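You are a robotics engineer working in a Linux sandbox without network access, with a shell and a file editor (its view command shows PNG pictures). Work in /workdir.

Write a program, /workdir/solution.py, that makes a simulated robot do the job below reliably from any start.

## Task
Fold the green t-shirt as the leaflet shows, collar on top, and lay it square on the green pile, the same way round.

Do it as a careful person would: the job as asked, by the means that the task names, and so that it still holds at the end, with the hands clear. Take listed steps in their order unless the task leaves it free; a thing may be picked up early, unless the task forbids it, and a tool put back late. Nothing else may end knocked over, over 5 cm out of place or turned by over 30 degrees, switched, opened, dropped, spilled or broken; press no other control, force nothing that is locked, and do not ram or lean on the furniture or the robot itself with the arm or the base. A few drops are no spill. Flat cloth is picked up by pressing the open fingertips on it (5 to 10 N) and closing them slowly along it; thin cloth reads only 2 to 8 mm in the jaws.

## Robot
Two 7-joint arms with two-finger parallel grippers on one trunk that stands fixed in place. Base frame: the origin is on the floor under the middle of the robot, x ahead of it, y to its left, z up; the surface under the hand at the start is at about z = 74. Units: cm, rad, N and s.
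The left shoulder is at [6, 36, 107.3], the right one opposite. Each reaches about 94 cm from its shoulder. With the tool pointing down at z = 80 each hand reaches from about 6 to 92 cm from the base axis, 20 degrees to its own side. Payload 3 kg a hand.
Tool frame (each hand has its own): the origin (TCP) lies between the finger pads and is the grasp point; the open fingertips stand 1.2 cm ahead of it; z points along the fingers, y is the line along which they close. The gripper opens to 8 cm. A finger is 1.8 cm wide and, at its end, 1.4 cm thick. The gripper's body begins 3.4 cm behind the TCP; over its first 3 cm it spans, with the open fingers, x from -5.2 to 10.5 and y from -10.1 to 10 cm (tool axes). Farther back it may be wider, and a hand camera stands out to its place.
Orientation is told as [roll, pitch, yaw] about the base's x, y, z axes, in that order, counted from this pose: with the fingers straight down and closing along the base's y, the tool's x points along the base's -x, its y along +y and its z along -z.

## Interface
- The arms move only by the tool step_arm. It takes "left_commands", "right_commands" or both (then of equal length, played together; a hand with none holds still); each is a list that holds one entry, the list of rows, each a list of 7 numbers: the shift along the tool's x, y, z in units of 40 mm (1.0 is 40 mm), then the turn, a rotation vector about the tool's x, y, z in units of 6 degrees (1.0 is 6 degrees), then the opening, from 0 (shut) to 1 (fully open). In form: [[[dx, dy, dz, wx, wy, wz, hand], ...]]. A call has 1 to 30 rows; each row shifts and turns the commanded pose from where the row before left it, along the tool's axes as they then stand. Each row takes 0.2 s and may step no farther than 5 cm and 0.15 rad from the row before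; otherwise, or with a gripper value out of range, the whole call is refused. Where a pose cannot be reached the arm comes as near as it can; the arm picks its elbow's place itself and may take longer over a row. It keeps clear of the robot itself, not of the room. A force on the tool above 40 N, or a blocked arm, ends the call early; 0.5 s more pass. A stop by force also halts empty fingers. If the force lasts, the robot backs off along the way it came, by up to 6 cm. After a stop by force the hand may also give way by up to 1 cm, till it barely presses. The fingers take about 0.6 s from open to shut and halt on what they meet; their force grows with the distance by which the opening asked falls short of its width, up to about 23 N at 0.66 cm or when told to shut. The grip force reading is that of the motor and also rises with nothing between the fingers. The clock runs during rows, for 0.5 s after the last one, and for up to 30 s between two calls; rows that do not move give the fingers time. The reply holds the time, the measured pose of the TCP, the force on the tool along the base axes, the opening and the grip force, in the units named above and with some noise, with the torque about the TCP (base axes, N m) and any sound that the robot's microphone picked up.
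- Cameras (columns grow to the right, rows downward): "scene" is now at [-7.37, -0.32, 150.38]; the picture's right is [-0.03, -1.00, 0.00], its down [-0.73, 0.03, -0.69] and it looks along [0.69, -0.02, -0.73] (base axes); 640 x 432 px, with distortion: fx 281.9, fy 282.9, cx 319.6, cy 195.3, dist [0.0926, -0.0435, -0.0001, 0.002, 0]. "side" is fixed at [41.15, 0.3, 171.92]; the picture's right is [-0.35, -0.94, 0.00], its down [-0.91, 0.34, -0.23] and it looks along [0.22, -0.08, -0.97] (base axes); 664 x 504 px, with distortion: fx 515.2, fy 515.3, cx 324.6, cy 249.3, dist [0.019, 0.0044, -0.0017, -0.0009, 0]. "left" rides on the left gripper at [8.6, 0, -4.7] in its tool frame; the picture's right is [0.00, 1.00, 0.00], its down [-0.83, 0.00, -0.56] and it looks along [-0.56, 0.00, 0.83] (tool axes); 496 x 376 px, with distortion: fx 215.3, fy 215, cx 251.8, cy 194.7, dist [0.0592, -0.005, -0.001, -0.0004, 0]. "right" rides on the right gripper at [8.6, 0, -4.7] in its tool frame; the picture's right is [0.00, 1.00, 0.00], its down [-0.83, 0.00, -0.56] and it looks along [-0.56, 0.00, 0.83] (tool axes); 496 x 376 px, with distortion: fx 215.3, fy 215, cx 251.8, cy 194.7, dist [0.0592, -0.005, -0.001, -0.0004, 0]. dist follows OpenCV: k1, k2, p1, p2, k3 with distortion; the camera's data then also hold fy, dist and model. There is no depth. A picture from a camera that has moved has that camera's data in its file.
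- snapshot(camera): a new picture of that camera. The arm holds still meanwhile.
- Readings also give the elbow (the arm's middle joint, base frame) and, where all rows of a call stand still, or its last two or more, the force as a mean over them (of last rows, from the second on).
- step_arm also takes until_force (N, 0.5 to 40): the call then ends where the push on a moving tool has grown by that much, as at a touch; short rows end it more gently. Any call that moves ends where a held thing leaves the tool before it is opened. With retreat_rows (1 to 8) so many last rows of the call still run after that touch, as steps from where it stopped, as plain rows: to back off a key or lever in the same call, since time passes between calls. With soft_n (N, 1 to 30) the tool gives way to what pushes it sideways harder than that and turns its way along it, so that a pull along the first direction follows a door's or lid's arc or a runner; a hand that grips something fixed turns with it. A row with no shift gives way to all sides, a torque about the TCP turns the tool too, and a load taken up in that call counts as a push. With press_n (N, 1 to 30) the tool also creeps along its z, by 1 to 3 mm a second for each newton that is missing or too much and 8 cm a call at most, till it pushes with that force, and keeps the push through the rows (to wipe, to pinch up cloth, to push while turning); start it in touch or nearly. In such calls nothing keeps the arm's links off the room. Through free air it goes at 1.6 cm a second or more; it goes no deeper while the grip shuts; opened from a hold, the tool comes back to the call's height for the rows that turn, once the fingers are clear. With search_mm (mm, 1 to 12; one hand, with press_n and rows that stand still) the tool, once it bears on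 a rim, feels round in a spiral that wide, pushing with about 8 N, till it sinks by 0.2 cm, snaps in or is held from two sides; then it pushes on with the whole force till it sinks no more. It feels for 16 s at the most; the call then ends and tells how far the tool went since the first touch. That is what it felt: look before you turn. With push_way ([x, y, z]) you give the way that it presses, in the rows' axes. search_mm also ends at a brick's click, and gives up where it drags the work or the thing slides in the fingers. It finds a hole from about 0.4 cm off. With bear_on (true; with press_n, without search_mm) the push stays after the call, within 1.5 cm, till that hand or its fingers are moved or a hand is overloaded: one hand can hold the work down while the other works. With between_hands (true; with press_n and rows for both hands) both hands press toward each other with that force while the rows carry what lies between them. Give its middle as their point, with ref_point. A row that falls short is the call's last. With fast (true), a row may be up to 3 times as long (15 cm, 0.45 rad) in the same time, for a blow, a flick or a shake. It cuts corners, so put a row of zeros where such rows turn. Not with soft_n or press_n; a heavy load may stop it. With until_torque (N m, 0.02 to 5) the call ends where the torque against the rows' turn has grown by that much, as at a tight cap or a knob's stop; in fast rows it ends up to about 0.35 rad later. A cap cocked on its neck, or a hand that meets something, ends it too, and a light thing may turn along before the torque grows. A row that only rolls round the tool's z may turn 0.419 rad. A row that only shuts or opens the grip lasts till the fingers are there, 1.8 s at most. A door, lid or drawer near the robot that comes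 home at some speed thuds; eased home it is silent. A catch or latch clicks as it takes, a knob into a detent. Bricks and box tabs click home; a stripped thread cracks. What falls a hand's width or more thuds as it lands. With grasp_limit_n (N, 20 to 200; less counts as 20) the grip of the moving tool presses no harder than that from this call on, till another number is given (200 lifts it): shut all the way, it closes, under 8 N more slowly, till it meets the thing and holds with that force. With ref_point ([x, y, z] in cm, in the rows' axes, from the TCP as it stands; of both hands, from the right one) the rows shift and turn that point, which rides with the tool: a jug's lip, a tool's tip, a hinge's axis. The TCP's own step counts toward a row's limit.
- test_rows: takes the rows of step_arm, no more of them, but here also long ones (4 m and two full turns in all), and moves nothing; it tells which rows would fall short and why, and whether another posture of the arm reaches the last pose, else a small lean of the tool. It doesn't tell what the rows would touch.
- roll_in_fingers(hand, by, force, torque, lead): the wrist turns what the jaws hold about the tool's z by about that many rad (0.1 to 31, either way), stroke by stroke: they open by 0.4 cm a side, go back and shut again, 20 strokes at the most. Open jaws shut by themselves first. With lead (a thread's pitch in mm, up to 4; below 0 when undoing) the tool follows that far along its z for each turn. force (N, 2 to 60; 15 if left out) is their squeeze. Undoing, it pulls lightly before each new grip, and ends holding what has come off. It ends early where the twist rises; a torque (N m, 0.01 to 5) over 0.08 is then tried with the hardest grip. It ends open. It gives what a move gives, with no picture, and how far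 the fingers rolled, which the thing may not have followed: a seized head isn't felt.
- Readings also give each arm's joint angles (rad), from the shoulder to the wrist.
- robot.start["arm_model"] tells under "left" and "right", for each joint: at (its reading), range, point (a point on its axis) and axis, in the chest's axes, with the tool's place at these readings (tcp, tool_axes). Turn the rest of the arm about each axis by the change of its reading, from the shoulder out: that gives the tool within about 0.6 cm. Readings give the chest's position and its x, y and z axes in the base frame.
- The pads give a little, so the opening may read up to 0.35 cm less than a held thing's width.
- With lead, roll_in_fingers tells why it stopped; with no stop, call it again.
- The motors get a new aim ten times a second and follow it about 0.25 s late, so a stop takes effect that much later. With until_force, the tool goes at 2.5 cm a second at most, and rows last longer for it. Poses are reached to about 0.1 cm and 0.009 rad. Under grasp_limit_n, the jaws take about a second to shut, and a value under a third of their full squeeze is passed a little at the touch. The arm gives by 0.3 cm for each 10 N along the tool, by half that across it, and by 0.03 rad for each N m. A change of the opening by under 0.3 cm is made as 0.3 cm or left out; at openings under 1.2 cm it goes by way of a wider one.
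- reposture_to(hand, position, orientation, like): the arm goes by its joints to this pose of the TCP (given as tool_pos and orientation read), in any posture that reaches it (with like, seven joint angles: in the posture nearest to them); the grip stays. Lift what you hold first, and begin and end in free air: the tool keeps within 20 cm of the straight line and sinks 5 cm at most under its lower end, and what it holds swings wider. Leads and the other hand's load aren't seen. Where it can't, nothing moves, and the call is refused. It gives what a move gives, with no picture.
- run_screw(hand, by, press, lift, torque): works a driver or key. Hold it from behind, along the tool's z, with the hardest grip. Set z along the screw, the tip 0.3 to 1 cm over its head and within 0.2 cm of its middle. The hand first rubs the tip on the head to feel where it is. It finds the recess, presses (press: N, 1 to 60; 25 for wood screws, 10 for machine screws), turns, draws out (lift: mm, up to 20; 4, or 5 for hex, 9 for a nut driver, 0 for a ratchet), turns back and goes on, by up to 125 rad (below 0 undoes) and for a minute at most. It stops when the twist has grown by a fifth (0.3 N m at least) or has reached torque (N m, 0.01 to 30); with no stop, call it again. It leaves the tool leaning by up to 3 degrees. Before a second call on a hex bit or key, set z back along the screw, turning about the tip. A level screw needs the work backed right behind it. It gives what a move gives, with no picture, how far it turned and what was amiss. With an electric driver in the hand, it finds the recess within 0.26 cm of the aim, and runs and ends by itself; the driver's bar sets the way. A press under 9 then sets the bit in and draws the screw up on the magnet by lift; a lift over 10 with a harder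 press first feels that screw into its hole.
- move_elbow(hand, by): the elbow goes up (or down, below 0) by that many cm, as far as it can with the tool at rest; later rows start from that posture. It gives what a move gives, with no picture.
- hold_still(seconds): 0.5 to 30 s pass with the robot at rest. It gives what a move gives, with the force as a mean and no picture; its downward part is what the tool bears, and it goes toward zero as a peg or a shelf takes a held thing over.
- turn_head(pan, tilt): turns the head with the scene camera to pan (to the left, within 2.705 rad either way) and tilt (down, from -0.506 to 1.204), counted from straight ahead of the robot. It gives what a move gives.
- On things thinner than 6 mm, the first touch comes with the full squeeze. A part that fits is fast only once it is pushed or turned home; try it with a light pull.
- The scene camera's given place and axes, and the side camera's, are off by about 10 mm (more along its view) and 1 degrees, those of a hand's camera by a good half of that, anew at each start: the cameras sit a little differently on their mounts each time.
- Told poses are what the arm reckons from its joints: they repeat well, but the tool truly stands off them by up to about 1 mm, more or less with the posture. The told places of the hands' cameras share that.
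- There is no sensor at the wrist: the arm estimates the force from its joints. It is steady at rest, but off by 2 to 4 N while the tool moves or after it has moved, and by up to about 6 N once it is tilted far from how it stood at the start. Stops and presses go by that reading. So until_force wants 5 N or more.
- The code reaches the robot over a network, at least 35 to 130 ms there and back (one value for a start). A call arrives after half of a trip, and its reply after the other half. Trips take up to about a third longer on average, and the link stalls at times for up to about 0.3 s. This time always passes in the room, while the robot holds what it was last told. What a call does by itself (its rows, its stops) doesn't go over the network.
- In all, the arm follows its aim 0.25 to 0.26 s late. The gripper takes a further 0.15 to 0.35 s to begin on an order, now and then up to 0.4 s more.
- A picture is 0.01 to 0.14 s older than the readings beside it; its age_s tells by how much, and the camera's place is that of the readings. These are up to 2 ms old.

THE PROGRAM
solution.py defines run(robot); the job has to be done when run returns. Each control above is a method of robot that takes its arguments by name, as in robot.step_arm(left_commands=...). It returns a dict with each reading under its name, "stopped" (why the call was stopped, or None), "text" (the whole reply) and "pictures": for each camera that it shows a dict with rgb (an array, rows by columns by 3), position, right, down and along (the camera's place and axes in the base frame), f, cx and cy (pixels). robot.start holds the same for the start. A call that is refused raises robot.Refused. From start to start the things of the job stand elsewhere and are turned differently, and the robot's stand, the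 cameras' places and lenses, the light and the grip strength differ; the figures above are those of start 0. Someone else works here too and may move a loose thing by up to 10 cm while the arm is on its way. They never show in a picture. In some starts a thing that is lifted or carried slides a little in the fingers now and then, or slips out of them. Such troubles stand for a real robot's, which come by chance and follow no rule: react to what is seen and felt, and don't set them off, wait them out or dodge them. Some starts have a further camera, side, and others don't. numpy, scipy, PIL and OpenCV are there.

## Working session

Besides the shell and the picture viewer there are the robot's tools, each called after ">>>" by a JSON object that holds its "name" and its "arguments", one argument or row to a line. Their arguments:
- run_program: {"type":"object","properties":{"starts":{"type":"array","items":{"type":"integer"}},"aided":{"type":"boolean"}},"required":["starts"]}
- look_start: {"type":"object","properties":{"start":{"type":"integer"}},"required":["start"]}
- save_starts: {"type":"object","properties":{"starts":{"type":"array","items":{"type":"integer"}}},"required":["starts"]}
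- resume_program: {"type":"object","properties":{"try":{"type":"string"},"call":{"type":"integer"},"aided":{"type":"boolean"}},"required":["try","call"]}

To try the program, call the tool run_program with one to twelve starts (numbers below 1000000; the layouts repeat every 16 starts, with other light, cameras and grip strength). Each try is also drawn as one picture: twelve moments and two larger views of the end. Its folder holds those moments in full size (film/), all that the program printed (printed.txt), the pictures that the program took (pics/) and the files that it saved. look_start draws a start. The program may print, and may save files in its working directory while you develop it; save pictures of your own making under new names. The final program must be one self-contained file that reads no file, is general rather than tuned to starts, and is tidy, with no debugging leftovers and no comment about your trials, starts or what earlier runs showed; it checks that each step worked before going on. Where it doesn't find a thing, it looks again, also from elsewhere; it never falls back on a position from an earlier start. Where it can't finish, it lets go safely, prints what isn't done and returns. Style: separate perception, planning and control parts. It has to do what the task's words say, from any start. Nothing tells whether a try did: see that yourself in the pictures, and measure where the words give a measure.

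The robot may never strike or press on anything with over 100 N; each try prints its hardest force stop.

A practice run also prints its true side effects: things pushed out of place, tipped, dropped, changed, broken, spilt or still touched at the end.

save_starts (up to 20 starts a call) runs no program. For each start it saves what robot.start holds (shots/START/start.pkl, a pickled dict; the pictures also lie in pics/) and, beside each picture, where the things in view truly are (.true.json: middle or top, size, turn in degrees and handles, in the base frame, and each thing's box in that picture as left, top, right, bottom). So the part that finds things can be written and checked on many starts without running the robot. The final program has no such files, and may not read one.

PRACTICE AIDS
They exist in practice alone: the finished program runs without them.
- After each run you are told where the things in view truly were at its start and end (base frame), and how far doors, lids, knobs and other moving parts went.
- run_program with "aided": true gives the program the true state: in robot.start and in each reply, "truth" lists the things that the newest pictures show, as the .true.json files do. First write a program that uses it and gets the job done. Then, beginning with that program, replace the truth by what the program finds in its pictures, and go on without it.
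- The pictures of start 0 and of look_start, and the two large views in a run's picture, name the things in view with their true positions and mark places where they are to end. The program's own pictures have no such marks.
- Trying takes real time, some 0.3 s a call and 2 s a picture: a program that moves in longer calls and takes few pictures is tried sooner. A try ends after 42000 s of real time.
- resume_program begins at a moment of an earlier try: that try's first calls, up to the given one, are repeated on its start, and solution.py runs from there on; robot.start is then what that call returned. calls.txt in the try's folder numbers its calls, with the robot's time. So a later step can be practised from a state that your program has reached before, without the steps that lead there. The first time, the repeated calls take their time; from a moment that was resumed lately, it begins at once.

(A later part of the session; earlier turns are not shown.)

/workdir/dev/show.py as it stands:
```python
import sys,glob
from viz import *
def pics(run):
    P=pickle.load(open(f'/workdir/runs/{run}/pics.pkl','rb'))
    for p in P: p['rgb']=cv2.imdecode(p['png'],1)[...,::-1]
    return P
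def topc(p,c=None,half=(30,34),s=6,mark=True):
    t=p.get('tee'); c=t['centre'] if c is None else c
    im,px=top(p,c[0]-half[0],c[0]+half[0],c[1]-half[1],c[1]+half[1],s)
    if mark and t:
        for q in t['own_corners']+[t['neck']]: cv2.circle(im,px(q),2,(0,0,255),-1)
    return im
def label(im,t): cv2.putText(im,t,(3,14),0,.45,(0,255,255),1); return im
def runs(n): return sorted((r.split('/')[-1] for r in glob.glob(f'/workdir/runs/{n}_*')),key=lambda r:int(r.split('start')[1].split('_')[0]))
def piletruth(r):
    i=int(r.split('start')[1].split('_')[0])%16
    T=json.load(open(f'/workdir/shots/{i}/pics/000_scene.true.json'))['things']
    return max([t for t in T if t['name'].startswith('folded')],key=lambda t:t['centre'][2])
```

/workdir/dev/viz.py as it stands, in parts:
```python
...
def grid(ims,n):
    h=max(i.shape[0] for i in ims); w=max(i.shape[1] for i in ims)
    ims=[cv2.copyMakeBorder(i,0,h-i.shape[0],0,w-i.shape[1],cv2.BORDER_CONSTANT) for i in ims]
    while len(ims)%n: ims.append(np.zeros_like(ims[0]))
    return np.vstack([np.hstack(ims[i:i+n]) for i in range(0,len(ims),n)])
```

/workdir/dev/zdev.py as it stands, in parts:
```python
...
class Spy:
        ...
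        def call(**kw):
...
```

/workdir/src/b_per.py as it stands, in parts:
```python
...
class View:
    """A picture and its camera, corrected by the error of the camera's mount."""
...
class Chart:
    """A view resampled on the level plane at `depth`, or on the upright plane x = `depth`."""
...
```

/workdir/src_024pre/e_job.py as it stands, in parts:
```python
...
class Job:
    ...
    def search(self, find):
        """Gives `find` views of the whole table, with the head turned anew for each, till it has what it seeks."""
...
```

View /workdir/start0/pics/000_scene.png

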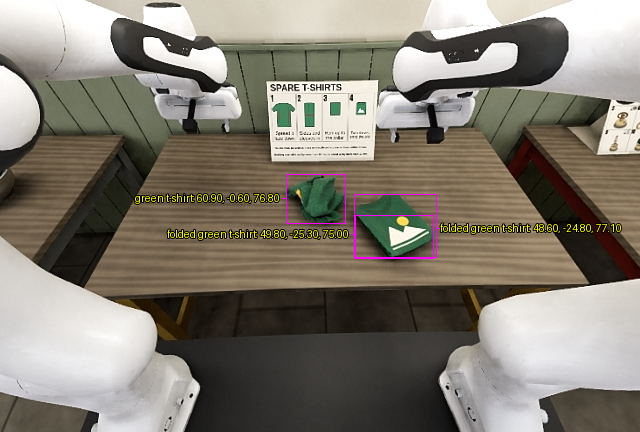

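>>> {"name": "run_program", "arguments": {
  "starts": [64,66,67,68,71,73,74,75,77,78,79,81],
  "aided": true
}}

```text
start 64: the program ran to its end; ended at 234 s after 124 calls; force stops 0; side effects: none; picture: runs/024_start64/film.png
truly, at the start (base frame, cm): green t-shirt middle [60.9, -0.6, 76.8], its own corners (two of the hem, then the upper outer ends) [[58.2, -6.6, 74.2], [67.3, -5.0, 74.2], [70.4, -2.3, 74.1], [52.1, -3.9, 74.1]], the middle of its top edge [64.2, 9.0, 74.2], 20% lying open; folded green t-shirt middle [48.6, -24.8, 77.1], turned -64.0 degrees; folded green t-shirt middle [49.8, -25.3, 75.0], turned -67.0 degrees
truly, at the end (base frame, cm): green t-shirt middle [48.1, -25.4, 79.6], its own corners (two of the hem, then the upper outer ends) [[53.8, -19.3, 78.7], [56.5, -29.0, 78.7], [51.1, -19.2, 79.7], [52.4, -25.6, 79.3]], the middle of its top edge [59.8, -21.0, 78.0], 29% lying open; folded green t-shirt middle [48.6, -24.8, 77.1], turned -64.0 degrees; folded green t-shirt middle [49.8, -25.3, 75.0], turned -67.0 degrees

start 66: the program ran to its end; ended at 333 s after 178 calls; force stops 0; side effects: none; picture: runs/024_start66/film.png
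truly, at the start (base frame, cm): green t-shirt middle [52.1, 21.4, 76.8], its own corners (two of the hem, then the upper outer ends) [[49.1, 15.6, 74.2], [58.3, 16.7, 74.2], [61.5, 19.2, 74.1], [43.2, 18.7, 74.1]], the middle of its top edge [56.0, 30.8, 74.2], 20% lying open; folded green t-shirt middle [42.7, -4.1, 77.1], turned -84.0 degrees; folded green t-shirt middle [44.1, -4.4, 75.0], turned -87.0 degrees
truly, at the end (base frame, cm): green t-shirt middle [41.3, -4.6, 79.6], its own corners (two of the hem, then the upper outer ends) [[49.3, -1.8, 78.6], [48.7, -9.6, 78.6], [44.8, -1.4, 80.3], [46.3, -9.6, 79.4]], the middle of its top edge [53.4, -4.8, 78.3], 28% lying open; folded green t-shirt middle [42.6, -4.5, 77.1], turned -91.0 degrees; folded green t-shirt middle [43.2, -4.4, 75.0], turned -91.0 degrees

start 67: the program ran to its end; ended at 257 s after 136 calls; force stops 0; side effects: none; picture: runs/024_start67/film.png
truly, at the start (base frame, cm): green t-shirt middle [68.4, 25.9, 76.8], its own corners (two of the hem, then the upper outer ends) [[64.9, 20.3, 74.2], [74.1, 20.6, 74.2], [77.6, 22.7, 74.1], [59.3, 24.0, 74.1]], the middle of its top edge [73.2, 34.8, 74.2], 21% lying open; folded green t-shirt middle [59.6, -4.9, 77.1], turned -107.0 degrees; folded green t-shirt middle [60.2, -5.9, 75.0], turned -110.0 degrees; t-shirt leaflet middle [91.8, 11.0, 87.3], turned -80.0 degrees
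truly, at the end (base frame, cm): green t-shirt middle [59.4, -5.1, 79.3], its own corners (two of the hem, then the upper outer ends) [[67.7, 0.2, 78.7], [62.5, -12.2, 79.2], [66.4, -5.9, 80.0], [68.7, -3.9, 78.8]], the middle of its top edge [70.9, -10.5, 77.5], 31% lying open; folded green t-shirt middle [60.0, -5.0, 77.1], turned -107.0 degrees; folded green t-shirt middle [61.2, -5.8, 75.0], turned -110.0 degrees

start 68: the program ran to its end; ended at 251 s after 137 calls; force stops 0; side effects: none; picture: runs/024_start68/film.png
truly, at the start (base frame, cm): green t-shirt middle [59.9, 23.0, 76.8], its own corners (two of the hem, then the upper outer ends) [[59.0, 16.5, 74.2], [67.3, 20.5, 74.2], [69.5, 23.9, 74.1], [52.4, 17.5, 74.1]], the middle of its top edge [60.6, 33.1, 74.2], 20% lying open; t-shirt leaflet middle [80.4, 8.7, 87.3], turned -96.0 degrees; folded green t-shirt middle [47.4, -2.2, 77.1], turned -108.0 degrees; folded green t-shirt middle [48.0, -3.2, 75.0], turned -110.0 degrees
truly, at the end (base frame, cm): green t-shirt middle [45.4, -2.3, 79.6], its own corners (two of the hem, then the upper outer ends) [[53.5, -2.4, 78.8], [50.0, -9.2, 78.6], [50.4, -8.3, 79.0], [49.7, -7.7, 79.3]], the middle of its top edge [56.6, -6.7, 78.3], 29% lying open; folded green t-shirt middle [46.9, -2.8, 77.1], turned -113.0 degrees; folded green t-shirt middle [47.2, -2.5, 75.0], turned -113.0 degrees

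start 71: the program ran to its end; ended at 237 s after 125 calls; force stops 0; side effects: none; picture: runs/024_start71/film.png
truly, at the start (base frame, cm): green t-shirt middle [58.2, 27.1, 76.8], its own corners (two of the hem, then the upper outer ends) [[54.3, 21.8, 74.2], [63.5, 21.5, 74.2], [67.1, 23.4, 74.1], [48.9, 25.8, 74.1]], the middle of its top edge [63.5, 35.8, 74.2], 20% lying open; folded green t-shirt middle [50.5, -7.4, 77.1], turned -76.0 degrees; folded green t-shirt middle [51.9, -7.3, 75.0], turned -79.0 degrees
truly, at the end (base frame, cm): green t-shirt middle [50.6, -7.0, 79.6], its own corners (two of the hem, then the upper outer ends) [[57.6, -0.3, 79.8], [57.5, -11.0, 79.1], [54.6, -3.4, 80.5], [56.5, -9.9, 79.4]], the middle of its top edge [62.3, -4.4, 78.3], 28% lying open; folded green t-shirt middle [51.5, -7.5, 77.1], turned -77.0 degrees; folded green t-shirt middle [53.0, -6.5, 75.0], turned -77.0 degrees

start 73: the program ran to its end; ended at 217 s after 126 calls; force stops 0; side effects: none; picture: runs/024_start73/film.png
truly, at the start (base frame, cm): green t-shirt middle [53.7, 4.2, 76.8], its own corners (two of the hem, then the upper outer ends) [[52.0, -2.1, 74.2], [60.7, 0.9, 74.2], [63.4, 3.9, 74.1], [45.5, -0.3, 74.1]], the middle of its top edge [55.6, 14.2, 74.2], 20% lying open; folded green t-shirt middle [48.3, -39.0, 77.1], turned -108.0 degrees; folded green t-shirt middle [48.9, -39.9, 75.0], turned -111.0 degrees; t-shirt leaflet middle [86.3, -2.8, 87.3], turned -108.0 degrees
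truly, at the end (base frame, cm): green t-shirt middle [47.2, -38.1, 79.7], its own corners (two of the hem, then the upper outer ends) [[54.9, -37.0, 78.5], [51.2, -46.4, 79.8], [53.1, -35.0, 80.8], [51.1, -42.5, 78.6]], the middle of its top edge [58.1, -42.6, 78.3], 28% lying open; folded green t-shirt middle [48.6, -38.4, 77.1], turned -105.0 degrees; folded green t-shirt middle [49.3, -39.4, 75.0], turned -107.0 degrees

start 74: the program ran to its end; ended at 508 s after 278 calls; force stops 0; side effects: none; picture: runs/024_start74/film.png
truly, at the start (base frame, cm): green t-shirt middle [68.8, 15.4, 76.8], its own corners (two of the hem, then the upper outer ends) [[68.1, 8.9, 74.2], [76.3, 13.1, 74.2], [78.4, 16.5, 74.1], [61.4, 9.7, 74.1]], the middle of its top edge [69.3, 25.5, 74.2], 20% lying open; folded green t-shirt middle [53.8, -17.2, 77.1], turned -75.0 degrees; folded green t-shirt middle [55.1, -17.0, 75.0], turned -78.0 degrees; t-shirt leaflet middle [90.8, 8.0, 87.3], turned -88.0 degrees
truly, at the end (base frame, cm): green t-shirt middle [53.2, -18.1, 79.5], its own corners (two of the hem, then the upper outer ends) [[59.4, -12.1, 78.7], [61.9, -22.6, 79.2], [58.3, -13.0, 80.0], [58.5, -21.1, 79.2]], the middle of its top edge [65.4, -16.3, 78.3], 29% lying open; folded green t-shirt middle [53.7, -17.3, 77.1], turned -77.0 degrees; folded green t-shirt middle [55.2, -16.5, 75.0], turned -78.0 degrees

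start 75: the program ran to its end; ended at 247 s after 146 calls; force stops 0; side effects: none; picture: runs/024_start75/film.png
truly, at the start (base frame, cm): green t-shirt middle [42.3, 25.7, 76.8], its own corners (two of the hem, then the upper outer ends) [[39.9, 19.6, 74.2], [48.9, 21.6, 74.2], [51.9, 24.3, 74.1], [33.7, 22.1, 74.1]], the middle of its top edge [45.3, 35.4, 74.2], 20% lying open; folded green t-shirt middle [36.9, -5.8, 77.1], turned -106.0 degrees; folded green t-shirt middle [37.6, -6.9, 75.0], turned -109.0 degrees; t-shirt leaflet middle [74.8, 20.5, 87.3], turned -81.0 degrees
truly, at the end (base frame, cm): green t-shirt middle [35.7, -7.0, 79.6], its own corners (two of the hem, then the upper outer ends) [[44.3, -6.4, 78.7], [38.9, -16.2, 79.1], [37.4, -13.7, 79.9], [43.7, -4.6, 79.2]], the middle of its top edge [46.4, -13.5, 78.3], 29% lying open; folded green t-shirt middle [36.6, -7.2, 77.1], turned -114.0 degrees; folded green t-shirt middle [36.9, -7.0, 75.0], turned -113.0 degrees

start 77: the program ran to its end; ended at 292 s after 178 calls; force stops 0; side effects: none; picture: runs/024_start77/film.png
truly, at the start (base frame, cm): green t-shirt middle [46.5, -10.2, 76.8], its own corners (two of the hem, then the upper outer ends) [[46.8, -16.7, 74.2], [54.2, -11.2, 74.2], [55.8, -7.5, 74.1], [40.1, -17.0, 74.1]], the middle of its top edge [45.3, -0.1, 74.2], 20% lying open; folded green t-shirt middle [42.4, -44.5, 77.1], turned -89.0 degrees; t-shirt leaflet middle [71.8, -23.1, 87.3], turned -92.0 degrees; folded green t-shirt middle [43.5, -45.3, 75.0], turned -92.0 degrees
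truly, at the end (base frame, cm): green t-shirt middle [42.2, 28.2, 77.2], its own corners (two of the hem, then the upper outer ends) [[37.3, 28.5, 74.5], [40.7, 20.2, 74.1], [44.6, 26.7, 77.7], [39.1, 34.2, 74.1]], the middle of its top edge [45.4, 29.9, 74.2], 18% lying open; folded green t-shirt middle [42.0, -44.6, 77.1], turned -87.0 degrees; folded green t-shirt middle [43.6, -44.3, 75.0], turned -88.0 degrees

start 78: the program ran to its end; ended at 250 s after 133 calls; force stops 0; side effects: none; picture: runs/024_start78/film.png
truly, at the start (base frame, cm): green t-shirt middle [65.9, 28.3, 76.8], its own corners (two of the hem, then the upper outer ends) [[64.9, 21.8, 74.2], [73.2, 25.7, 74.2], [75.5, 29.1, 74.1], [58.3, 22.9, 74.1]], the middle of its top edge [66.7, 38.4, 74.2], 21% lying open; folded green t-shirt middle [59.5, -1.1, 77.1], turned -57.0 degrees; folded green t-shirt middle [60.7, -1.5, 75.0], turned -59.0 degrees; t-shirt leaflet middle [88.7, 29.2, 87.3], turned -92.0 degrees
truly, at the end (base frame, cm): green t-shirt middle [57.7, -1.8, 79.4], its own corners (two of the hem, then the upper outer ends) [[57.5, 10.1, 74.5], [64.7, -3.2, 79.4], [62.8, -0.8, 78.4], [65.5, 8.7, 77.9]], the middle of its top edge [70.1, 1.4, 77.7], 34% lying open; folded green t-shirt middle [57.8, -1.9, 77.1], turned -54.0 degrees; folded green t-shirt middle [58.7, -1.8, 75.0], turned -57.0 degrees

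start 79: the program ran to its end; ended at 469 s after 262 calls; force stops 0; side effects: none; picture: runs/024_start79/film.png
truly, at the start (base frame, cm): green t-shirt middle [59.3, -17.2, 76.8], its own corners (two of the hem, then the upper outer ends) [[56.7, -23.2, 74.2], [65.7, -21.6, 74.2], [68.8, -19.0, 74.1], [50.6, -20.4, 74.1]], the middle of its top edge [62.8, -7.6, 74.2], 20% lying open; folded green t-shirt middle [53.7, -43.9, 77.1], turned -108.0 degrees; folded green t-shirt middle [54.3, -44.9, 75.0], turned -110.0 degrees
truly, at the end (base frame, cm): green t-shirt middle [49.8, 18.6, 76.9], its own corners (two of the hem, then the upper outer ends) [[54.5, 33.6, 74.8], [57.7, 14.4, 74.5], [52.2, 14.3, 80.0], [49.1, 18.7, 74.1]], the middle of its top edge [46.9, 26.5, 77.3], 19% lying open; folded green t-shirt middle [53.7, -43.9, 77.1], turned -108.0 degrees; folded green t-shirt middle [54.3, -44.9, 75.0], turned -110.0 degrees

start 81: the program ran to its end; ended at 232 s after 125 calls; force stops 0; side effects: none; picture: runs/024_start81/film.png
truly, at the start (base frame, cm): green t-shirt middle [70.0, 15.3, 76.8], its own corners (two of the hem, then the upper outer ends) [[70.2, 8.8, 74.2], [77.7, 14.1, 74.2], [79.3, 17.9, 74.1], [63.5, 8.6, 74.1]], the middle of its top edge [68.9, 25.5, 74.2], 21% lying open; folded green t-shirt middle [66.6, -20.5, 77.1], turned -93.0 degrees; folded green t-shirt middle [67.6, -21.7, 75.0], turned -95.0 degrees
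truly, at the end (base frame, cm): green t-shirt middle [64.9, -19.9, 79.5], its own corners (two of the hem, then the upper outer ends) [[72.3, -17.3, 79.3], [72.8, -27.1, 78.6], [70.6, -17.4, 80.8], [72.4, -14.5, 79.2]], the middle of its top edge [76.5, -20.0, 78.3], 29% lying open; folded green t-shirt middle [66.6, -20.5, 77.1], turned -93.0 degrees; folded green t-shirt middle [67.6, -21.7, 75.0], turned -95.0 degrees
```

```bash
cd /workdir; cat dev/sm.py; python3 dev/sm.py 024 2>&1 | cut -c1-260 | head -120
```

```text
import sys,re
from show import runs
def short(l):
    l=l.strip()
    m=re.match(r'#(\d+) \S+ clk(\S+) \[(\S*)\].*STOP (.*)',l)
    if m:
        if 'as much as was asked' in m[4]: return None
        return f"#{m[1]} STOP[{m[3].split('/')[-1]}] {'40N' if '40 N' in m[4] else m[4][15:75]}"
    if l.startswith('!!'): return l[:60]
    if l.startswith('TEXT'):
        m=re.search(r'(left|right) hand out.*\(row \d+: ([^;]*); short by ([\d.]+)',l); return f"short {m[1][0]} {m[2][-18:]} {m[3]}" if m else l[:80]
    if 'hanging_outline' in l: return 'hang'+l.split('outline')[1].replace("'",'').replace('True','T').replace('False','F').replace(' ','')
    if '>> shape' in l and len(sys.argv)>2: return '\n   '+l[15:].replace('  ',' ')
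    if '>> is_smooth' in l: return 'sm'+l.split()[-1][0]
    if 'EXC' in l or 'Error' in l or 'REFUSED' in l: return l[:200]
    if '>> lay_out' in l: return l[11:].replace("'",'').replace('.0','')
for r in runs(sys.argv[1]):
    if len(sys.argv)>2 and sys.argv[2]!='a' and r.split('start')[1] not in sys.argv[2:]: continue
    print(r[4:],' | '.join(filter(None,map(short,open(f'../runs/{r}/log.txt')))))
Traceback (most recent call last):
  File "/workdir/dev/sm.py", line 19, in <module>
    print(r[4:],' | '.join(filter(None,map(short,open(f'../runs/{r}/log.txt')))))
                                                 ~~~~^^^^^^^^^^^^^^^^^^^^^^^^
FileNotFoundError: [Errno 2] No such file or directory: '../runs/024_start64/log.txt'
```

```bash
cd /workdir; python3 dev/fs.py 024 4
```

```text
Traceback (most recent call last):
  File "/workdir/dev/fs.py", line 4, in <module>
    exec(''.join(open(f'../src/{f}.py').read() for f in('a_head','b_per','c_plan')))
         ~~~~~~~^^^^^^^^^^^^^^^^^^^^^^^^^^^^^^^^^^^^^^^^^^^^^^^^^^^^^^^^^^^^^^^^^^^
  File "/workdir/dev/fs.py", line 4, in <genexpr>
    exec(''.join(open(f'../src/{f}.py').read() for f in('a_head','b_per','c_plan')))
                 ~~~~^^^^^^^^^^^^^^^^^^
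FileNotFoundError: [Errno 2] No such file or directory: '../src/a_head.py'
```

```bash
cd /workdir/dev; python3 sm.py 024 2>&1 | cut -c1-900; python3 fs.py 024 4
```

```text
start64 [[69, 10], [48.6, -24.7]] | hang(F,21,r) | hang(T,34,l) | smT
start66 [[67, 2], [49.6, -33.5]] | hang(F,19,r) | hang(F,38,r) | hang(T,31,r) | smF | smT | #145 REFUSED reposture_to [fold_hem/see_packet/fly] it found no way there; nothing moved
start67 [[74, 8], [51.1, -31.5]] | hang(F,31,r) | hang(T,34,r) | smT
start68 [[63, 2], [50.5, -30.6]] | hang(T,34,l) | smT
start71 [[66, 0], [56.6, -32.5]] | hang(T,32,r) | smT
start73 [[65, 2], [50.7, -31.5]] | hang(T,34,r) | smT
start74 [[73, 10], [55.7, -24.9]] | hang(F,33,r) | hang(T,33,l) | smT | !! TROUBLE an edge of the shirt cannot be picked up | hang(F,30,l) | hang(T,33,l) | hang(F,28,r) | hang(T,35,r) | smT
start75 [[58, 2], [47.9, -32.1]] | hang(T,34,r) | smF | smT
start77 [[56, 0], [42.4, -40.6]] | hang(F,30,r) | hang(T,34,r) | smT | !! TROUBLE the shirt does not lie square on the pile | !! TROUBLE the shirt is not to be seen | !! TROUBLE the shirt is not to be seen | !! TROUBLE the shirt is not to be seen | !! TROUBLE the shirt is not to be seen | !! TROUBLE the shirt is not to be seen
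start78 [[71, 10], [67.7, -24.6]] | hang(T,34,r) | smT
start79 [[70, 6], [54.7, -27.5]] | hang(F,23,r) | hang(T,36,l) | smF | smT | !! TROUBLE an edge of the shirt cannot be picked up | hang(F,25,l) | hang(F,35,l) | hang(F,28,l) | hang(F,26,l) | !! TROUBLE the cloth is not between the fingers
start81 [[74, 10], [66.5, -20.5]] | hang(F,22,r) | hang(T,34,r) | smT
{'name': 'green t-shirt', 'centre': [64.9, -19.9, 79.5], 'corners': [[55.2, -11.8, 79.9], [55.1, -28.6, 79.5], [73.8, -30.7, 78.9], [76.8, -11.3, 79.2]], 'top_z': 81.4, 'own_corners': [[72.3, -17.3, 79.3], [72.8, -27.1, 78.6], [70.6, -17.4, 80.8], [72.4, -14.5, 79.2]], 'lies_open': 0.29, 'neck': [76.5, -20.0, 78.3]} {'name': 'folded green t-shirt', 'centre': [66.6, -20.5, 77.1], 'size': [18.9, 22.9, 2.1], 'yaw': -93.0, 'tilt': 0, 'foot_top_z': [76.1, 78.2]}
```

View /tmp/a.png

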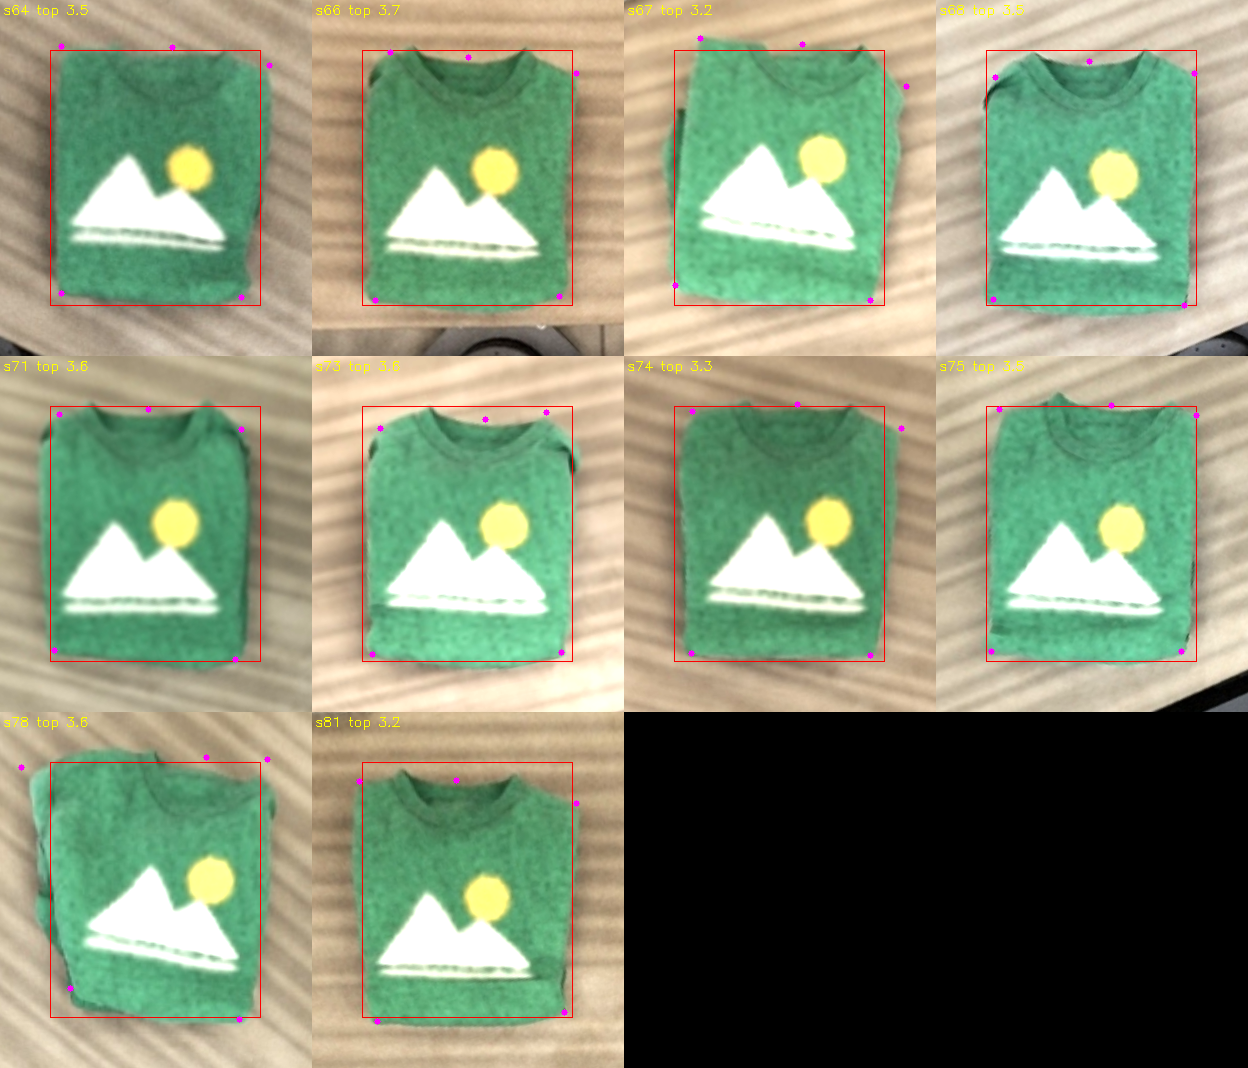

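```bash
cd /workdir/dev; for s in 74 79; do echo == $s; grep -n -B22 "cannot be picked up" ../runs/024_start$s/log.txt | head -26 | sed -E 's/ q\[[^]]*\]//g' | cut -c1-230; done
```

```text
== 74
108-#93 3368s clk161.2 [fold_side/turn_edge/pinch/let_go]  L[39.9,-14.3,84.2] F[0.4,1.1,-0.5] w3.03 R[71.8,-5.5,84.3] F[-0.8,0.0,-0.3] w3.0
109-#94 3371s clk162.6 [fold_side/turn_edge/see_spread/fly]  L[39.8,-14.3,93.9] F[-0.1,0.6,-0.9] w3.03 R[71.8,-5.5,94.1] F[-0.8,1.7,-0.4] w3.0
110-#95 3378s clk165.5 [fold_side/turn_edge/see_spread/fly] reposture_to R[42.0,-54.0,108.0] F[0.2,-1.1,0.7] w3.0
111-#96 3387s clk168.6 [fold_side/turn_edge/see_spread/fly] reposture_to L[49.1,11.5,109.0] F[1.5,0.7,-1.7] w3.03
112-#97 snap left [fold_side/turn_edge/see_spread] pic22
113-   >> shape Shape o[72.7  8.9] a0.3 w31.7 l43.1 sc0.17 sk-0.04 out[[32.2, 24.3], [31.6, -20.4]]
114-#98 3398s clk172.0 [fold_side/turn_edge/pinch]  L[40.6,-14.8,78.1] F[0.9,1.4,0.7] w3.03 R[71.8,-6.2,77.9] F[-0.3,0.3,-0.3] w3.0
115-#99 3421s clk173.4 [fold_side/turn_edge/pinch]  L[40.6,-14.8,75.5] F[-0.5,1.2,4.5] w3.03 R[72.0,-6.2,75.5] F[-1.4,0.3,7.1] w3.0
116-#100 3465s clk174.8 [fold_side/turn_edge/pinch]  L[40.6,-14.8,75.5] F[-0.2,2.4,6.0] w0.22 R[71.9,-6.0,75.5] F[-0.3,2.5,6.9] w0.0
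117-#101 3523s clk176.8 [fold_side/turn_edge/pinch/let_go]  L[40.6,-14.8,75.5] F[-0.3,1.1,1.4] w3.03 R[72.0,-6.0,75.6] F[0.0,0.6,0.3] w3.0
118-#102 3544s clk178.0 [fold_side/turn_edge/pinch/let_go]  L[40.6,-14.7,84.2] F[0.8,0.8,-0.5] w3.03 R[71.9,-6.2,84.1] F[0.4,0.2,-0.9] w3.0
119-#103 3552s clk180.8 [fold_side/turn_edge/see_spread/fly]  L[49.2,11.4,109.0] F[1.8,0.6,-0.4] w7.73 R[42.0,-54.0,107.9] F[-2.1,1.0,0.4] w7.99
120-#104 snap left [fold_side/turn_edge/see_spread] pic23
121-   >> shape Shape o[72.7  8.2] a0.9 w31.8 l42.6 sc0.15 sk-0.03 out[[32.0, 24.1], [31.4, -20.7]]
122-#105 3561s clk183.9 [fold_side/turn_edge/pinch]  L[40.9,-15.6,78.1] F[0.5,0.4,0.7] w3.03 R[71.8,-6.9,78.0] F[0.7,0.5,1.0] w3.0
123-#106 3579s clk185.3 [fold_side/turn_edge/pinch]  L[40.9,-15.5,75.5] F[0.3,1.3,3.5] w3.03 R[72.0,-6.9,75.5] F[-2.6,-0.8,7.7] w3.0
124-#107 3612s clk186.4 [fold_side/turn_edge/pinch]  L[41.0,-15.5,75.5] F[0.2,1.9,4.6] w0.26 R[72.0,-6.8,75.5] F[-0.1,3.1,7.2] w0.0
125-#108 3652s clk188.2 [fold_side/turn_edge/pinch/let_go]  L[41.0,-15.5,75.5] F[-0.1,-0.1,1.7] w3.03 R[72.0,-6.8,75.5] F[0.1,-0.9,2.7] w3.0
126-#109 3670s clk189.3 [fold_side/turn_edge/pinch/let_go]  L[40.9,-15.5,84.2] F[0.2,0.1,-0.9] w3.03 R[71.9,-7.0,84.0] F[0.3,0.1,1.2] w3.0
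127-#110 3676s clk192.1 [fold_side/turn_edge/see_spread/fly]  L[49.1,11.4,109.0] F[0.3,0.2,-2.0] w7.73 R[42.0,-53.9,107.9] F[-0.6,0.8,-0.4] w7.99
128-#111 snap left [fold_side/turn_edge/see_spread] pic24
129-   >> shape Shape o[72.6  7.4] a1.6 w31.7 l42.6 sc0.15 sk-0.04 out[[31.9, 23.7], [31.3, -21.0]]
130:   !! TROUBLE an edge of the shirt cannot be picked up
131:fold_and_stack: an edge of the shirt cannot be picked up
== 79
132-#113 4095s clk195.3 [fold_hem/turn_edge/pinch]  L[70.2,11.9,75.6] F[-1.9,1.7,4.6] w0.0 R[70.4,-2.1,75.5] F[-0.3,0.4,10.5] w0.21
133-#114 4173s clk197.8 [fold_hem/turn_edge/pinch/let_go]  L[70.2,11.9,75.8] F[-0.8,0.8,0.4] w3.0 R[70.5,-2.1,75.7] F[-1.1,-0.2,1.7] w3.0
134-#115 4203s clk199.0 [fold_hem/turn_edge/pinch/let_go]  L[70.2,12.0,84.4] F[0.1,-0.8,-0.8] w3.0 R[70.3,-2.1,84.2] F[-1.8,0.4,0.2] w3.0
135-#116 4210s clk201.5 [fold_hem/turn_edge/see_spread/fly]  L[46.2,7.7,108.9] F[-1.4,-0.3,-1.6] w8.0 R[42.1,-54.0,108.1] F[-1.4,-0.7,1.9] w8.0
136-#117 snap left [fold_hem/turn_edge/see_spread] pic24
137-   >> shape Shape o[71.7  4.9] a-2.7 w17.2 l44.6 sc0.23 sk-0.13 out[[32.3, 9.0], [32.5, -8.5]]
138-#118 4219s clk204.2 [fold_hem/turn_edge/pinch]  L[70.6,12.0,78.2] F[0.3,1.4,0.0] w3.4 R[71.2,-2.2,77.9] F[0.1,2.5,1.1] w3.4
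139-#119 4244s clk205.6 [fold_hem/turn_edge/pinch]  L[70.7,11.9,75.7] F[1.2,0.1,5.3] w3.4 R[71.3,-2.2,75.5] F[-2.6,-0.8,9.5] w3.44
140-#120 4289s clk206.9 [fold_hem/turn_edge/pinch]  L[70.7,11.9,75.7] F[-0.1,0.0,5.2] w0.0 R[71.2,-2.1,75.5] F[-1.7,-0.5,7.3] w0.25
141-#121 4344s clk208.6 [fold_hem/turn_edge/pinch/let_go]  L[70.7,11.9,75.7] F[1.8,-0.5,1.6] w2.98 R[71.2,-2.1,75.6] F[-1.8,1.9,4.1] w3.02
142-#122 4381s clk209.8 [fold_hem/turn_edge/pinch/let_go]  L[70.6,12.0,84.4] F[1.6,-0.3,1.2] w3.0 R[71.2,-2.2,84.1] F[-1.3,-0.6,2.7] w3.06
143-#123 4387s clk211.9 [fold_hem/turn_edge/see_spread/fly]  L[46.2,7.7,109.0] F[1.2,-0.6,1.1] w8.0 R[42.1,-54.0,108.1] F[-0.5,2.0,1.9] w8.0
144-#124 snap left [fold_hem/turn_edge/see_spread] pic25
145-   >> shape Shape o[72.6  5. ] a-1.9 w17.3 l44.6 sc0.28 sk-0.13 out[[32.3, 8.9], [32.4, -8.6]]
146-#125 4395s clk214.6 [fold_hem/turn_edge/pinch]  L[71.5,12.1,78.2] F[-0.6,-0.7,-1.0] w3.38 R[72.3,-2.1,77.9] F[-2.0,-0.4,1.3] w3.4
147-#126 4423s clk216.0 [fold_hem/turn_edge/pinch]  L[71.4,12.0,75.6] F[1.9,0.0,4.4] w3.38 R[72.4,-2.1,75.5] F[-0.8,-0.3,9.5] w3.42
148-#127 4476s clk217.1 [fold_hem/turn_edge/pinch]  L[71.5,12.0,75.6] F[-0.9,0.8,6.6] w0.0 R[72.4,-2.0,75.6] F[-2.3,1.6,10.9] w0.23
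149-#128 4580s clk219.2 [fold_hem/turn_edge/pinch/let_go]  L[71.5,12.0,75.8] F[0.4,1.0,1.4] w2.98 R[72.4,-1.9,75.7] F[0.4,-0.2,1.7] w3.02
150-#129 4617s clk220.3 [fold_hem/turn_edge/pinch/let_go]  L[71.4,12.1,84.4] F[0.7,-0.4,0.1] w3.0 R[72.3,-2.0,84.2] F[-1.1,1.0,0.7] w3.02
151-#130 4625s clk222.5 [fold_hem/turn_edge/see_spread/fly]  L[46.1,7.7,109.0] F[1.3,1.0,0.1] w8.0 R[42.1,-54.0,108.1] F[-1.2,0.7,2.0] w8.0
152-#131 snap left [fold_hem/turn_edge/see_spread] pic26
153-   >> shape Shape o[73.5  5. ] a-1.9 w17.3 l44.3 sc0.35 sk-0.13 out[[32.3, 9.0], [32.5, -8.6]]
154:   !! TROUBLE an edge of the shirt cannot be picked up
155:fold_and_stack: an edge of the shirt cannot be picked up
```

```bash
cd /workdir/dev; cat vp.py pk2.py t16.py t17.py show.py | cut -c1-260
```

```text
"""vp.py RUN start[,start] tagregex [cols] -> top views of the program's pictures"""
import sys,re
from show import *
exec(''.join(open(f'../src/{f}.py').read() for f in('a_head','b_per','c_plan')))
ims=[]
for r in runs(sys.argv[1]):
    if sys.argv[2]!='a' and r.split('start')[1] not in sys.argv[2].split(','): continue
    for k,p in enumerate(pics(r)):
        if not re.search(sys.argv[3],p['tag']+' '+p['cam']): continue
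        if len(sys.argv)>6 and p['n']>int(sys.argv[6]): continue
        t=p['tee']; v=View(p,p['cam'],p['mount']); c=np.array(t['centre'][:2]); cell=float(sys.argv[5]) if len(sys.argv)>5 else .25
        H=(28,30) if cell>.12 else (17,17)
        if 'stretch' in p['tag']:
            rd=p['reading']; x=rd['left_tool_pos'][0]; y=(rd['left_tool_pos'][1]+rd['right_tool_pos'][1])/2
            ch=Chart(v,(y-30,70),(y+30,126),x,cell,True); im=np.ascontiguousarray(ch.rgb.transpose(1,0,2)[::-1,::-1,::-1].astype(np.uint8)); px=lambda q:(int((y+30-q[1])/cell),int((126-q[2])/cell))
        else:
            ch=Chart(v,c-H,c+H,74.6 if t['centre'][2]<78.5 else 79.5,cell); im=np.ascontiguousarray(ch.rgb[::-1,::-1,::-1].astype(np.uint8)); px=lambda q:(int((c[1]+H[1]-q[1])/cell),int((c[0]+H[0]-q[0])/cell))
        for j,q in enumerate(t['own_corners']+[t['neck']]): cv2.putText(im,'0123n'[j],(px(q)[0]-4,px(q)[1]+4),0,.42,(255,0,255),1)
        ims.append(label(im,f"s{r.split('start')[1]} #{p['n']} {p['tag'].split('/')[-1 if 'see_' not in p['tag'].split('/')[-1] else -2][:12]}"))
cv2.imwrite('/tmp/a.png',grid(ims,int(sys.argv[4]) if len(sys.argv)>4 else 8))
"""spread, half, strip, packet"""
import sys
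from show import *
exec(''.join(open(f'../src/{f}.py').read() for f in('a_head','b_per','c_plan')))
ims=[]
for r in runs(sys.argv[1]):
    if len(sys.argv)>2 and r.split('start')[1] not in sys.argv[2].split(','): continue
    A=pics(r); fs=[p for p in A if p['tag'].endswith('fold_side/see_spread')][-1:]+[p for p in A if p['tag'].endswith('see_packet')][-1:]
    if len(fs)<2: continue
    C=np.array(fs[0]['tee']['own_corners']); c=C[:2,:2].mean(0)-[22,0]; row=[]
    for p,(a,b) in zip(fs,((-25,25),(-15,17))):
        t=p['tee']; cell=.16; H=12.5
        ch=Chart(View(p,p['cam'],p['mount']),c+(a,-H),c+(b,H),75.3,cell); im=ch.rgb[::-1,::-1,::-1]; im=np.ascontiguousarray(np.clip(im*150/np.median(ch.rgb[ch.green][:,1] if ch.green.any() else 150),0,255).astype(np.uint8))
        for j,q in enumerate(t['own_corners']+[t['neck']]): cv2.circle(im,(int((c[1]+H-q[1])/cell),int((c[0]+b-q[0])/cell)),3,(255,0,255) if j>1 else (0,0,255),-1)
        row.append(label(im[:,:156],f"s{r.split('start')[1]} top {t['top_z']-74:.1f}"))
    ims.append(np.vstack(row)[:510])
    print(r[4:],'drag',(np.array(fs[1]['tee']['neck'])-fs[0]['tee']['neck']).round(1),'neck z',fs[0]['tee']['neck'][2])
cv2.imwrite('/tmp/a.png',grid(ims,12))
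import sys,pickle,re
from show import *
exec(''.join(open(f'/workdir/src/{f}.py').read() for f in('a_head','b_per','c_plan')))
np.set_printoptions(precision=1,suppress=True,floatmode='fixed',sign=' ')
ims=[]
for r in runs(sys.argv[1]):
    A=pics(r); D=pickle.load(open(f'/workdir/runs/{r}/data.pkl','rb')); top=D['top']
    V=lambda p:View(p,p['cam'],p['mount'])
    for i,p in enumerate(A):
        if not p['tag'].endswith('check_stack'): continue
        q=[x for x in A[:i] if x['tag'].endswith('see_pile')][-1]
        top_=lambda q:max([x for x in q['truth'] if x['name'].startswith('folded')],key=lambda x:x['centre'][2])
        t=top_(q); pile=Pile(t['centre'][:2],along(np.radians(t['yaw']+90)),D['pile']['length'],D['pile']['width'])
        L=pile.local(measure_stack(V(p),pile,top)); out=np.r_[-L.min(0)-[pile.length/2,pile.width/2],L.max(0)-[pile.length/2,pile.width/2]]
        try: pr=find_print(V(p),pile.origin,top+2); a=f'{np.degrees(wrap(heading(pr.axis)-heading(pile.axis))):5.1f} {pile.local(pr.origin)}'
        except Trouble: a='none'
        c=pile.local(np.array(p['tee']['corners'])[:,:2]); c=c[np.argsort(np.arctan2(c[:,1],c[:,0]))]
        print(r[9:],'out',out,'print',a,'true',c.round(1).tolist(),'moved',pile.local(top_(p)['centre'][:2]))
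        if out.max()>2.3 or a=='none':
            cc=.1; u,w=np.meshgrid(np.arange(17,-17,-cc),np.arange(15,-15,-cc),indexing='ij'); pts=pile.origin+u[...,None]*pile.axis+w[...,None]*across(pile.axis)
            im=np.ascontiguousarray(np.clip(V(p).sample(np.insert(pts,2,79.3,axis=-1))[0][...,::-1]*1.25,0,255).astype(np.uint8)); px=lambda q:(int((15-q[1])/cc),int((17-q[0])/cc))
            cv2.rectangle(im,px((11.45,9.45)),px((-11.45,-9.45)),(0,0,255),1)
            for x in L[::2]: cv2.circle(im,px(x),1,(255,0,255),-1)
            ims.append(label(im,r[9:]))
cv2.imwrite('/tmp/a.png',grid(ims,6))
import sys,pickle,re
from show import *
exec(''.join(open(f'/workdir/src/{f}.py').read() for f in('a_head','b_per','c_plan')))
np.set_printoptions(precision=1,suppress=True,floatmode='fixed',sign=' ')
for run in sys.argv[1:]:
  for r in runs(run):
    A=pics(r); D=pickle.load(open(f'/workdir/runs/{r}/data.pkl','rb')); top=D['top']; log=open(f'/workdir/runs/{r}/log.txt').read().split('\n')
    V=lambda p:View(p,p['cam'],p['mount'])
    for i,p in enumerate(A):
        if not p['tag'].endswith('check_stack'): continue
        q=[x for x in A[:i] if x['tag'].endswith('see_pile')][-1]; k=[x for x in A[:i] if x['tag'].endswith('see_packet')][-1]
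        top_=lambda q:max([x for x in q['truth'] if x['name'].startswith('folded')],key=lambda x:x['centre'][2])
        t=top_(q); pile=Pile(t['centre'][:2],along(np.radians(t['yaw']+90)),D['pile']['length'],D['pile']['width'])
        L=pile.local(measure_stack(V(p),pile,top)); near=-L[:,0].min()-pile.length/2
        ls=[l for l in log if l.startswith('#') and '[turn_over' in l and int(l[1:].split()[0])<p['n'] and ' L[' in l and ' R[' in l]
        g=[l for l in ls if 'turn_over/pinch]' in l][-2:]; lay=[l for l in ls if '[turn_over]' in l][-3]
        f=lambda l:[(np.array(eval(a)),np.array(eval(b)),float(w)) for a,b,w in re.findall(r'[LR](\[\S+\]) F(\[\S+\]) w(\S+)',l)]
        a,b,c=f(g[0]),f(g[1]),f(lay); sh=[l for l in log if '>> shape' in l and log.index(l)<log.index(g[0])][-1]
        C=np.array(k['tee']['corners']); C=C[np.argsort(-C[:,0])][:2]; C=C[np.argsort(-C[:,1])]
        print(r[1:3],r[9:].ljust(2),f"near {near:.1f} neck {pile.local(p['tee']['neck'][:2])[0]:4.1f} w {b[0][2]:.2f} {b[1][2]:.2f} > {c[0][2]:.2f} {c[1][2]:.2f} Fz {a[0][1][2]:4.1f} {a[1][1][2]:4.1f} in {C[0,0]-b[0][0][0]:4.1f} {C[1,0]-b[1][0][0]:4.1f} y {C[0
import sys,glob
from viz import *
def pics(run):
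    P=pickle.load(open(f'/workdir/runs/{run}/pics.pkl','rb'))
    for p in P: p['rgb']=cv2.imdecode(p['png'],1)[...,::-1]
    return P
def topc(p,c=None,half=(30,34),s=6,mark=True):
    t=p.get('tee'); c=t['centre'] if c is None else c
    im,px=top(p,c[0]-half[0],c[0]+half[0],c[1]-half[1],c[1]+half[1],s)
    if mark and t:
        for q in t['own_corners']+[t['neck']]: cv2.circle(im,px(q),2,(0,0,255),-1)
    return im
def label(im,t): cv2.putText(im,t,(3,14),0,.45,(0,255,255),1); return im
def runs(n): return sorted((r.split('/')[-1] for r in glob.glob(f'/workdir/runs/{n}_*')),key=lambda r:int(r.split('start')[1].split('_')[0]))
def piletruth(r):
    i=int(r.split('start')[1].split('_')[0])%16
    T=json.load(open(f'/workdir/shots/{i}/pics/000_scene.true.json'))['things']
    return max([t for t in T if t['name'].startswith('folded')],key=lambda t:t['centre'][2])
```

```bash
cd /workdir/dev; cat > vz.py <<'EOF'
"""vz.py RUN start:call[,..] x0 x1 y0 y1 cell z -> zoomed top views, with next pinch points"""
import sys,re
from show import *
exec(''.join(open(f'../src/{f}.py').read() for f in('a_head','b_per','c_plan')))
ims=[]; cell=float(sys.argv[3]) if len(sys.argv)>3 else .1; z=float(sys.argv[4]) if len(sys.argv)>4 else 74.8; cols=int(sys.argv[5]) if len(sys.argv)>5 else 4
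for it in sys.argv[2].split(','):
    s,n=it.split(':'); r=f'{sys.argv[1]}_start{s}'; p=[p for p in pics(r) if p['n']>=int(n)][0]
    t=p['tee']; v=View(p,p['cam'],p['mount']); c=np.array(t['centre'][:2]); H=np.array([26,20])
    ch=Chart(v,c-H,c+H,z,cell); im=ch.rgb[::-1,::-1,::-1]; im=np.ascontiguousarray(np.clip(im*150/np.median(ch.rgb[ch.green][:,1]),0,255).astype(np.uint8)); px=lambda q:(int((c[1]+H[1]-q[1])/cell),int((c[0]+H[0]-q[0])/cell))
    for j,q in enumerate(t['own_corners']+[t['neck']]): cv2.putText(im,'0123n'[j],(px(q)[0]-4,px(q)[1]+4),0,.42,(255,0,255),1)
    for l in open(f'../runs/{r}/log.txt'):
        if l.startswith('#') and int(l[1:].split()[0])>p['n'] and l.split('] ')[0].endswith('pinch') and re.search(r'w0\.',l):
            for a,w in re.findall(r'[LR](\[\S+\]) F\[\S+\] w(\S+)',l): cv2.circle(im,px(eval(a)),4,(0,0,255) if float(w)<.07 else (255,255,0),1)
            break
    ims.append(label(im,f"s{s} #{p['n']} {p['tag'][-30:]}"))
cv2.imwrite('/tmp/a.png',grid(ims,cols))
EOF
for s in 74 79; do echo == $s; grep -nE "snap|>> shape|pinch\].* w0\." ../runs/024_start$s/log.txt | sed -E 's/ q\[[^]]*\]//g' | awk -F: -v s=$s '$1>70 && $1<135' | cut -c1-170; done
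```

```text
== 74
71:#62 snap scene [spread/hang_by_sleeves/stretch] pic17
77:#67 snap right [spread/hang_by_sleeves/take_end] pic18
85:#74 snap scene [spread/hang_by_sleeves/stretch] pic19
91:#79 snap left [spread/smooth_out/see_spread] pic20
92:   >> shape Shape o[66.3 12.8] a3.9 w31.5 l30.8 sc0.23 sk-0.03 out[[30.3, 24.2], [29.6, -22.2]]
95:#82 2929s clk137.2 [spread/smooth_out/lay_from_hem/pinch]  L[64.1,27.1,75.5] F[-1.5,1.6,5.6] w0.18 R[67.3,-1.6,75.4] F[-1.3,0.1,4.7] w0.18
101:#88 snap left [spread/smooth_out/see_spread] pic21
102:   >> shape Shape o[72.8  9.5] a-0.3 w31.3 l43.2 sc0.15 sk-0.05 out[[32.8, 24.9], [31.9, -19.9]]
106:#91 3304s clk158.3 [fold_side/turn_edge/pinch]  L[39.9,-14.4,75.4] F[0.4,1.3,8.0] w0.22 R[71.9,-5.3,75.5] F[0.1,1.4,4.6] w0.0
112:#97 snap left [fold_side/turn_edge/see_spread] pic22
113:   >> shape Shape o[72.7  8.9] a0.3 w31.7 l43.1 sc0.17 sk-0.04 out[[32.2, 24.3], [31.6, -20.4]]
116:#100 3465s clk174.8 [fold_side/turn_edge/pinch]  L[40.6,-14.8,75.5] F[-0.2,2.4,6.0] w0.22 R[71.9,-6.0,75.5] F[-0.3,2.5,6.9] w0.0
120:#104 snap left [fold_side/turn_edge/see_spread] pic23
121:   >> shape Shape o[72.7  8.2] a0.9 w31.8 l42.6 sc0.15 sk-0.03 out[[32.0, 24.1], [31.4, -20.7]]
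124:#107 3612s clk186.4 [fold_side/turn_edge/pinch]  L[41.0,-15.5,75.5] F[0.2,1.9,4.6] w0.26 R[72.0,-6.8,75.5] F[-0.1,3.1,7.2] w0.0
128:#111 snap left [fold_side/turn_edge/see_spread] pic24
129:   >> shape Shape o[72.6  7.4] a1.6 w31.7 l42.6 sc0.15 sk-0.04 out[[31.9, 23.7], [31.3, -21.0]]
== 79
77:#67 snap scene [spread/hang_by_sleeves/stretch] pic18
83:#72 snap left [spread/smooth_out/see_spread] pic19
84:   >> shape Shape o[61.3  8.6] a2.4 w32.0 l31.6 sc0.20 sk-0.06 out[[31.4, 24.3], [28.1, -21.4]]
87:#75 2802s clk117.1 [spread/smooth_out/lay_from_hem/pinch]  L[59.1,22.9,75.4] F[-0.2,-0.6,4.5] w0.19 R[62.3,-5.6,75.4] F[-1.6,1.1,11.2] w0.19
95:#83 snap left [spread/smooth_out/see_spread] pic20
96:   >> shape Shape o[69.6  5.4] a-2.5 w31.8 l44.3 sc0.15 sk-0.07 out[[32.8, 24.4], [35.3, -18.5]]
98:   >> shape Shape o[69.6  5.5] a-1.8 w31.9 l44.2 sc0.15 sk-0.06 out[[33.1, 24.1], [35.9, -19.2]]
101:#86 3113s clk141.7 [spread/smooth_out/lay_from_hem/pinch]  L[68.6,20.1,75.5] F[-0.7,-0.7,7.1] w0.23 R[69.3,-8.8,75.4] F[-0.8,2.1,5.8] w0.19
107:#92 snap left [spread/smooth_out/see_spread] pic21
108:   >> shape Shape o[69.8  5.7] a-2.3 w32.0 l44.5 sc0.14 sk-0.06 out[[33.2, 24.3], [33.2, -19.5]]
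112:#95 3406s clk160.7 [fold_side/turn_edge/pinch]  L[35.6,-16.4,75.5] F[-1.1,-0.6,0.8] w0.23 R[68.6,-9.5,75.4] F[-2.8,1.1,7.2] w0.23
119:#102 snap left [fold_side/see_spread] pic22
120:   >> shape Shape o[70.4  8.3] a-2.2 w25.2 l44.5 sc0.14 sk-0.05 out[[32.5, 12.5], [32.8, -16.7]]
123:#105 3719s clk182.3 [fold_side/turn_edge/pinch]  L[68.8,20.4,75.5] F[0.8,-1.6,2.0] w0.27 R[38.2,25.3,75.6] F[-2.3,-1.5,11.5] w0.44
128:#110 snap left [fold_side/see_spread] pic23
129:   >> shape Shape o[70.6  5. ] a-2.2 w17.1 l44.4 sc0.23 sk-0.07 out[[32.5, 8.7], [32.8, -8.7]]
132:#113 4095s clk195.3 [fold_hem/turn_edge/pinch]  L[70.2,11.9,75.6] F[-1.9,1.7,4.6] w0.0 R[70.4,-2.1,75.5] F[-0.3,0.4,10.5] w0.21
```

```bash
cd /workdir/dev; python3 vz.py 024 74:88,74:97,74:104,79:110,79:117,79:124 .1 74.8 3
```

```text
(no output)
```

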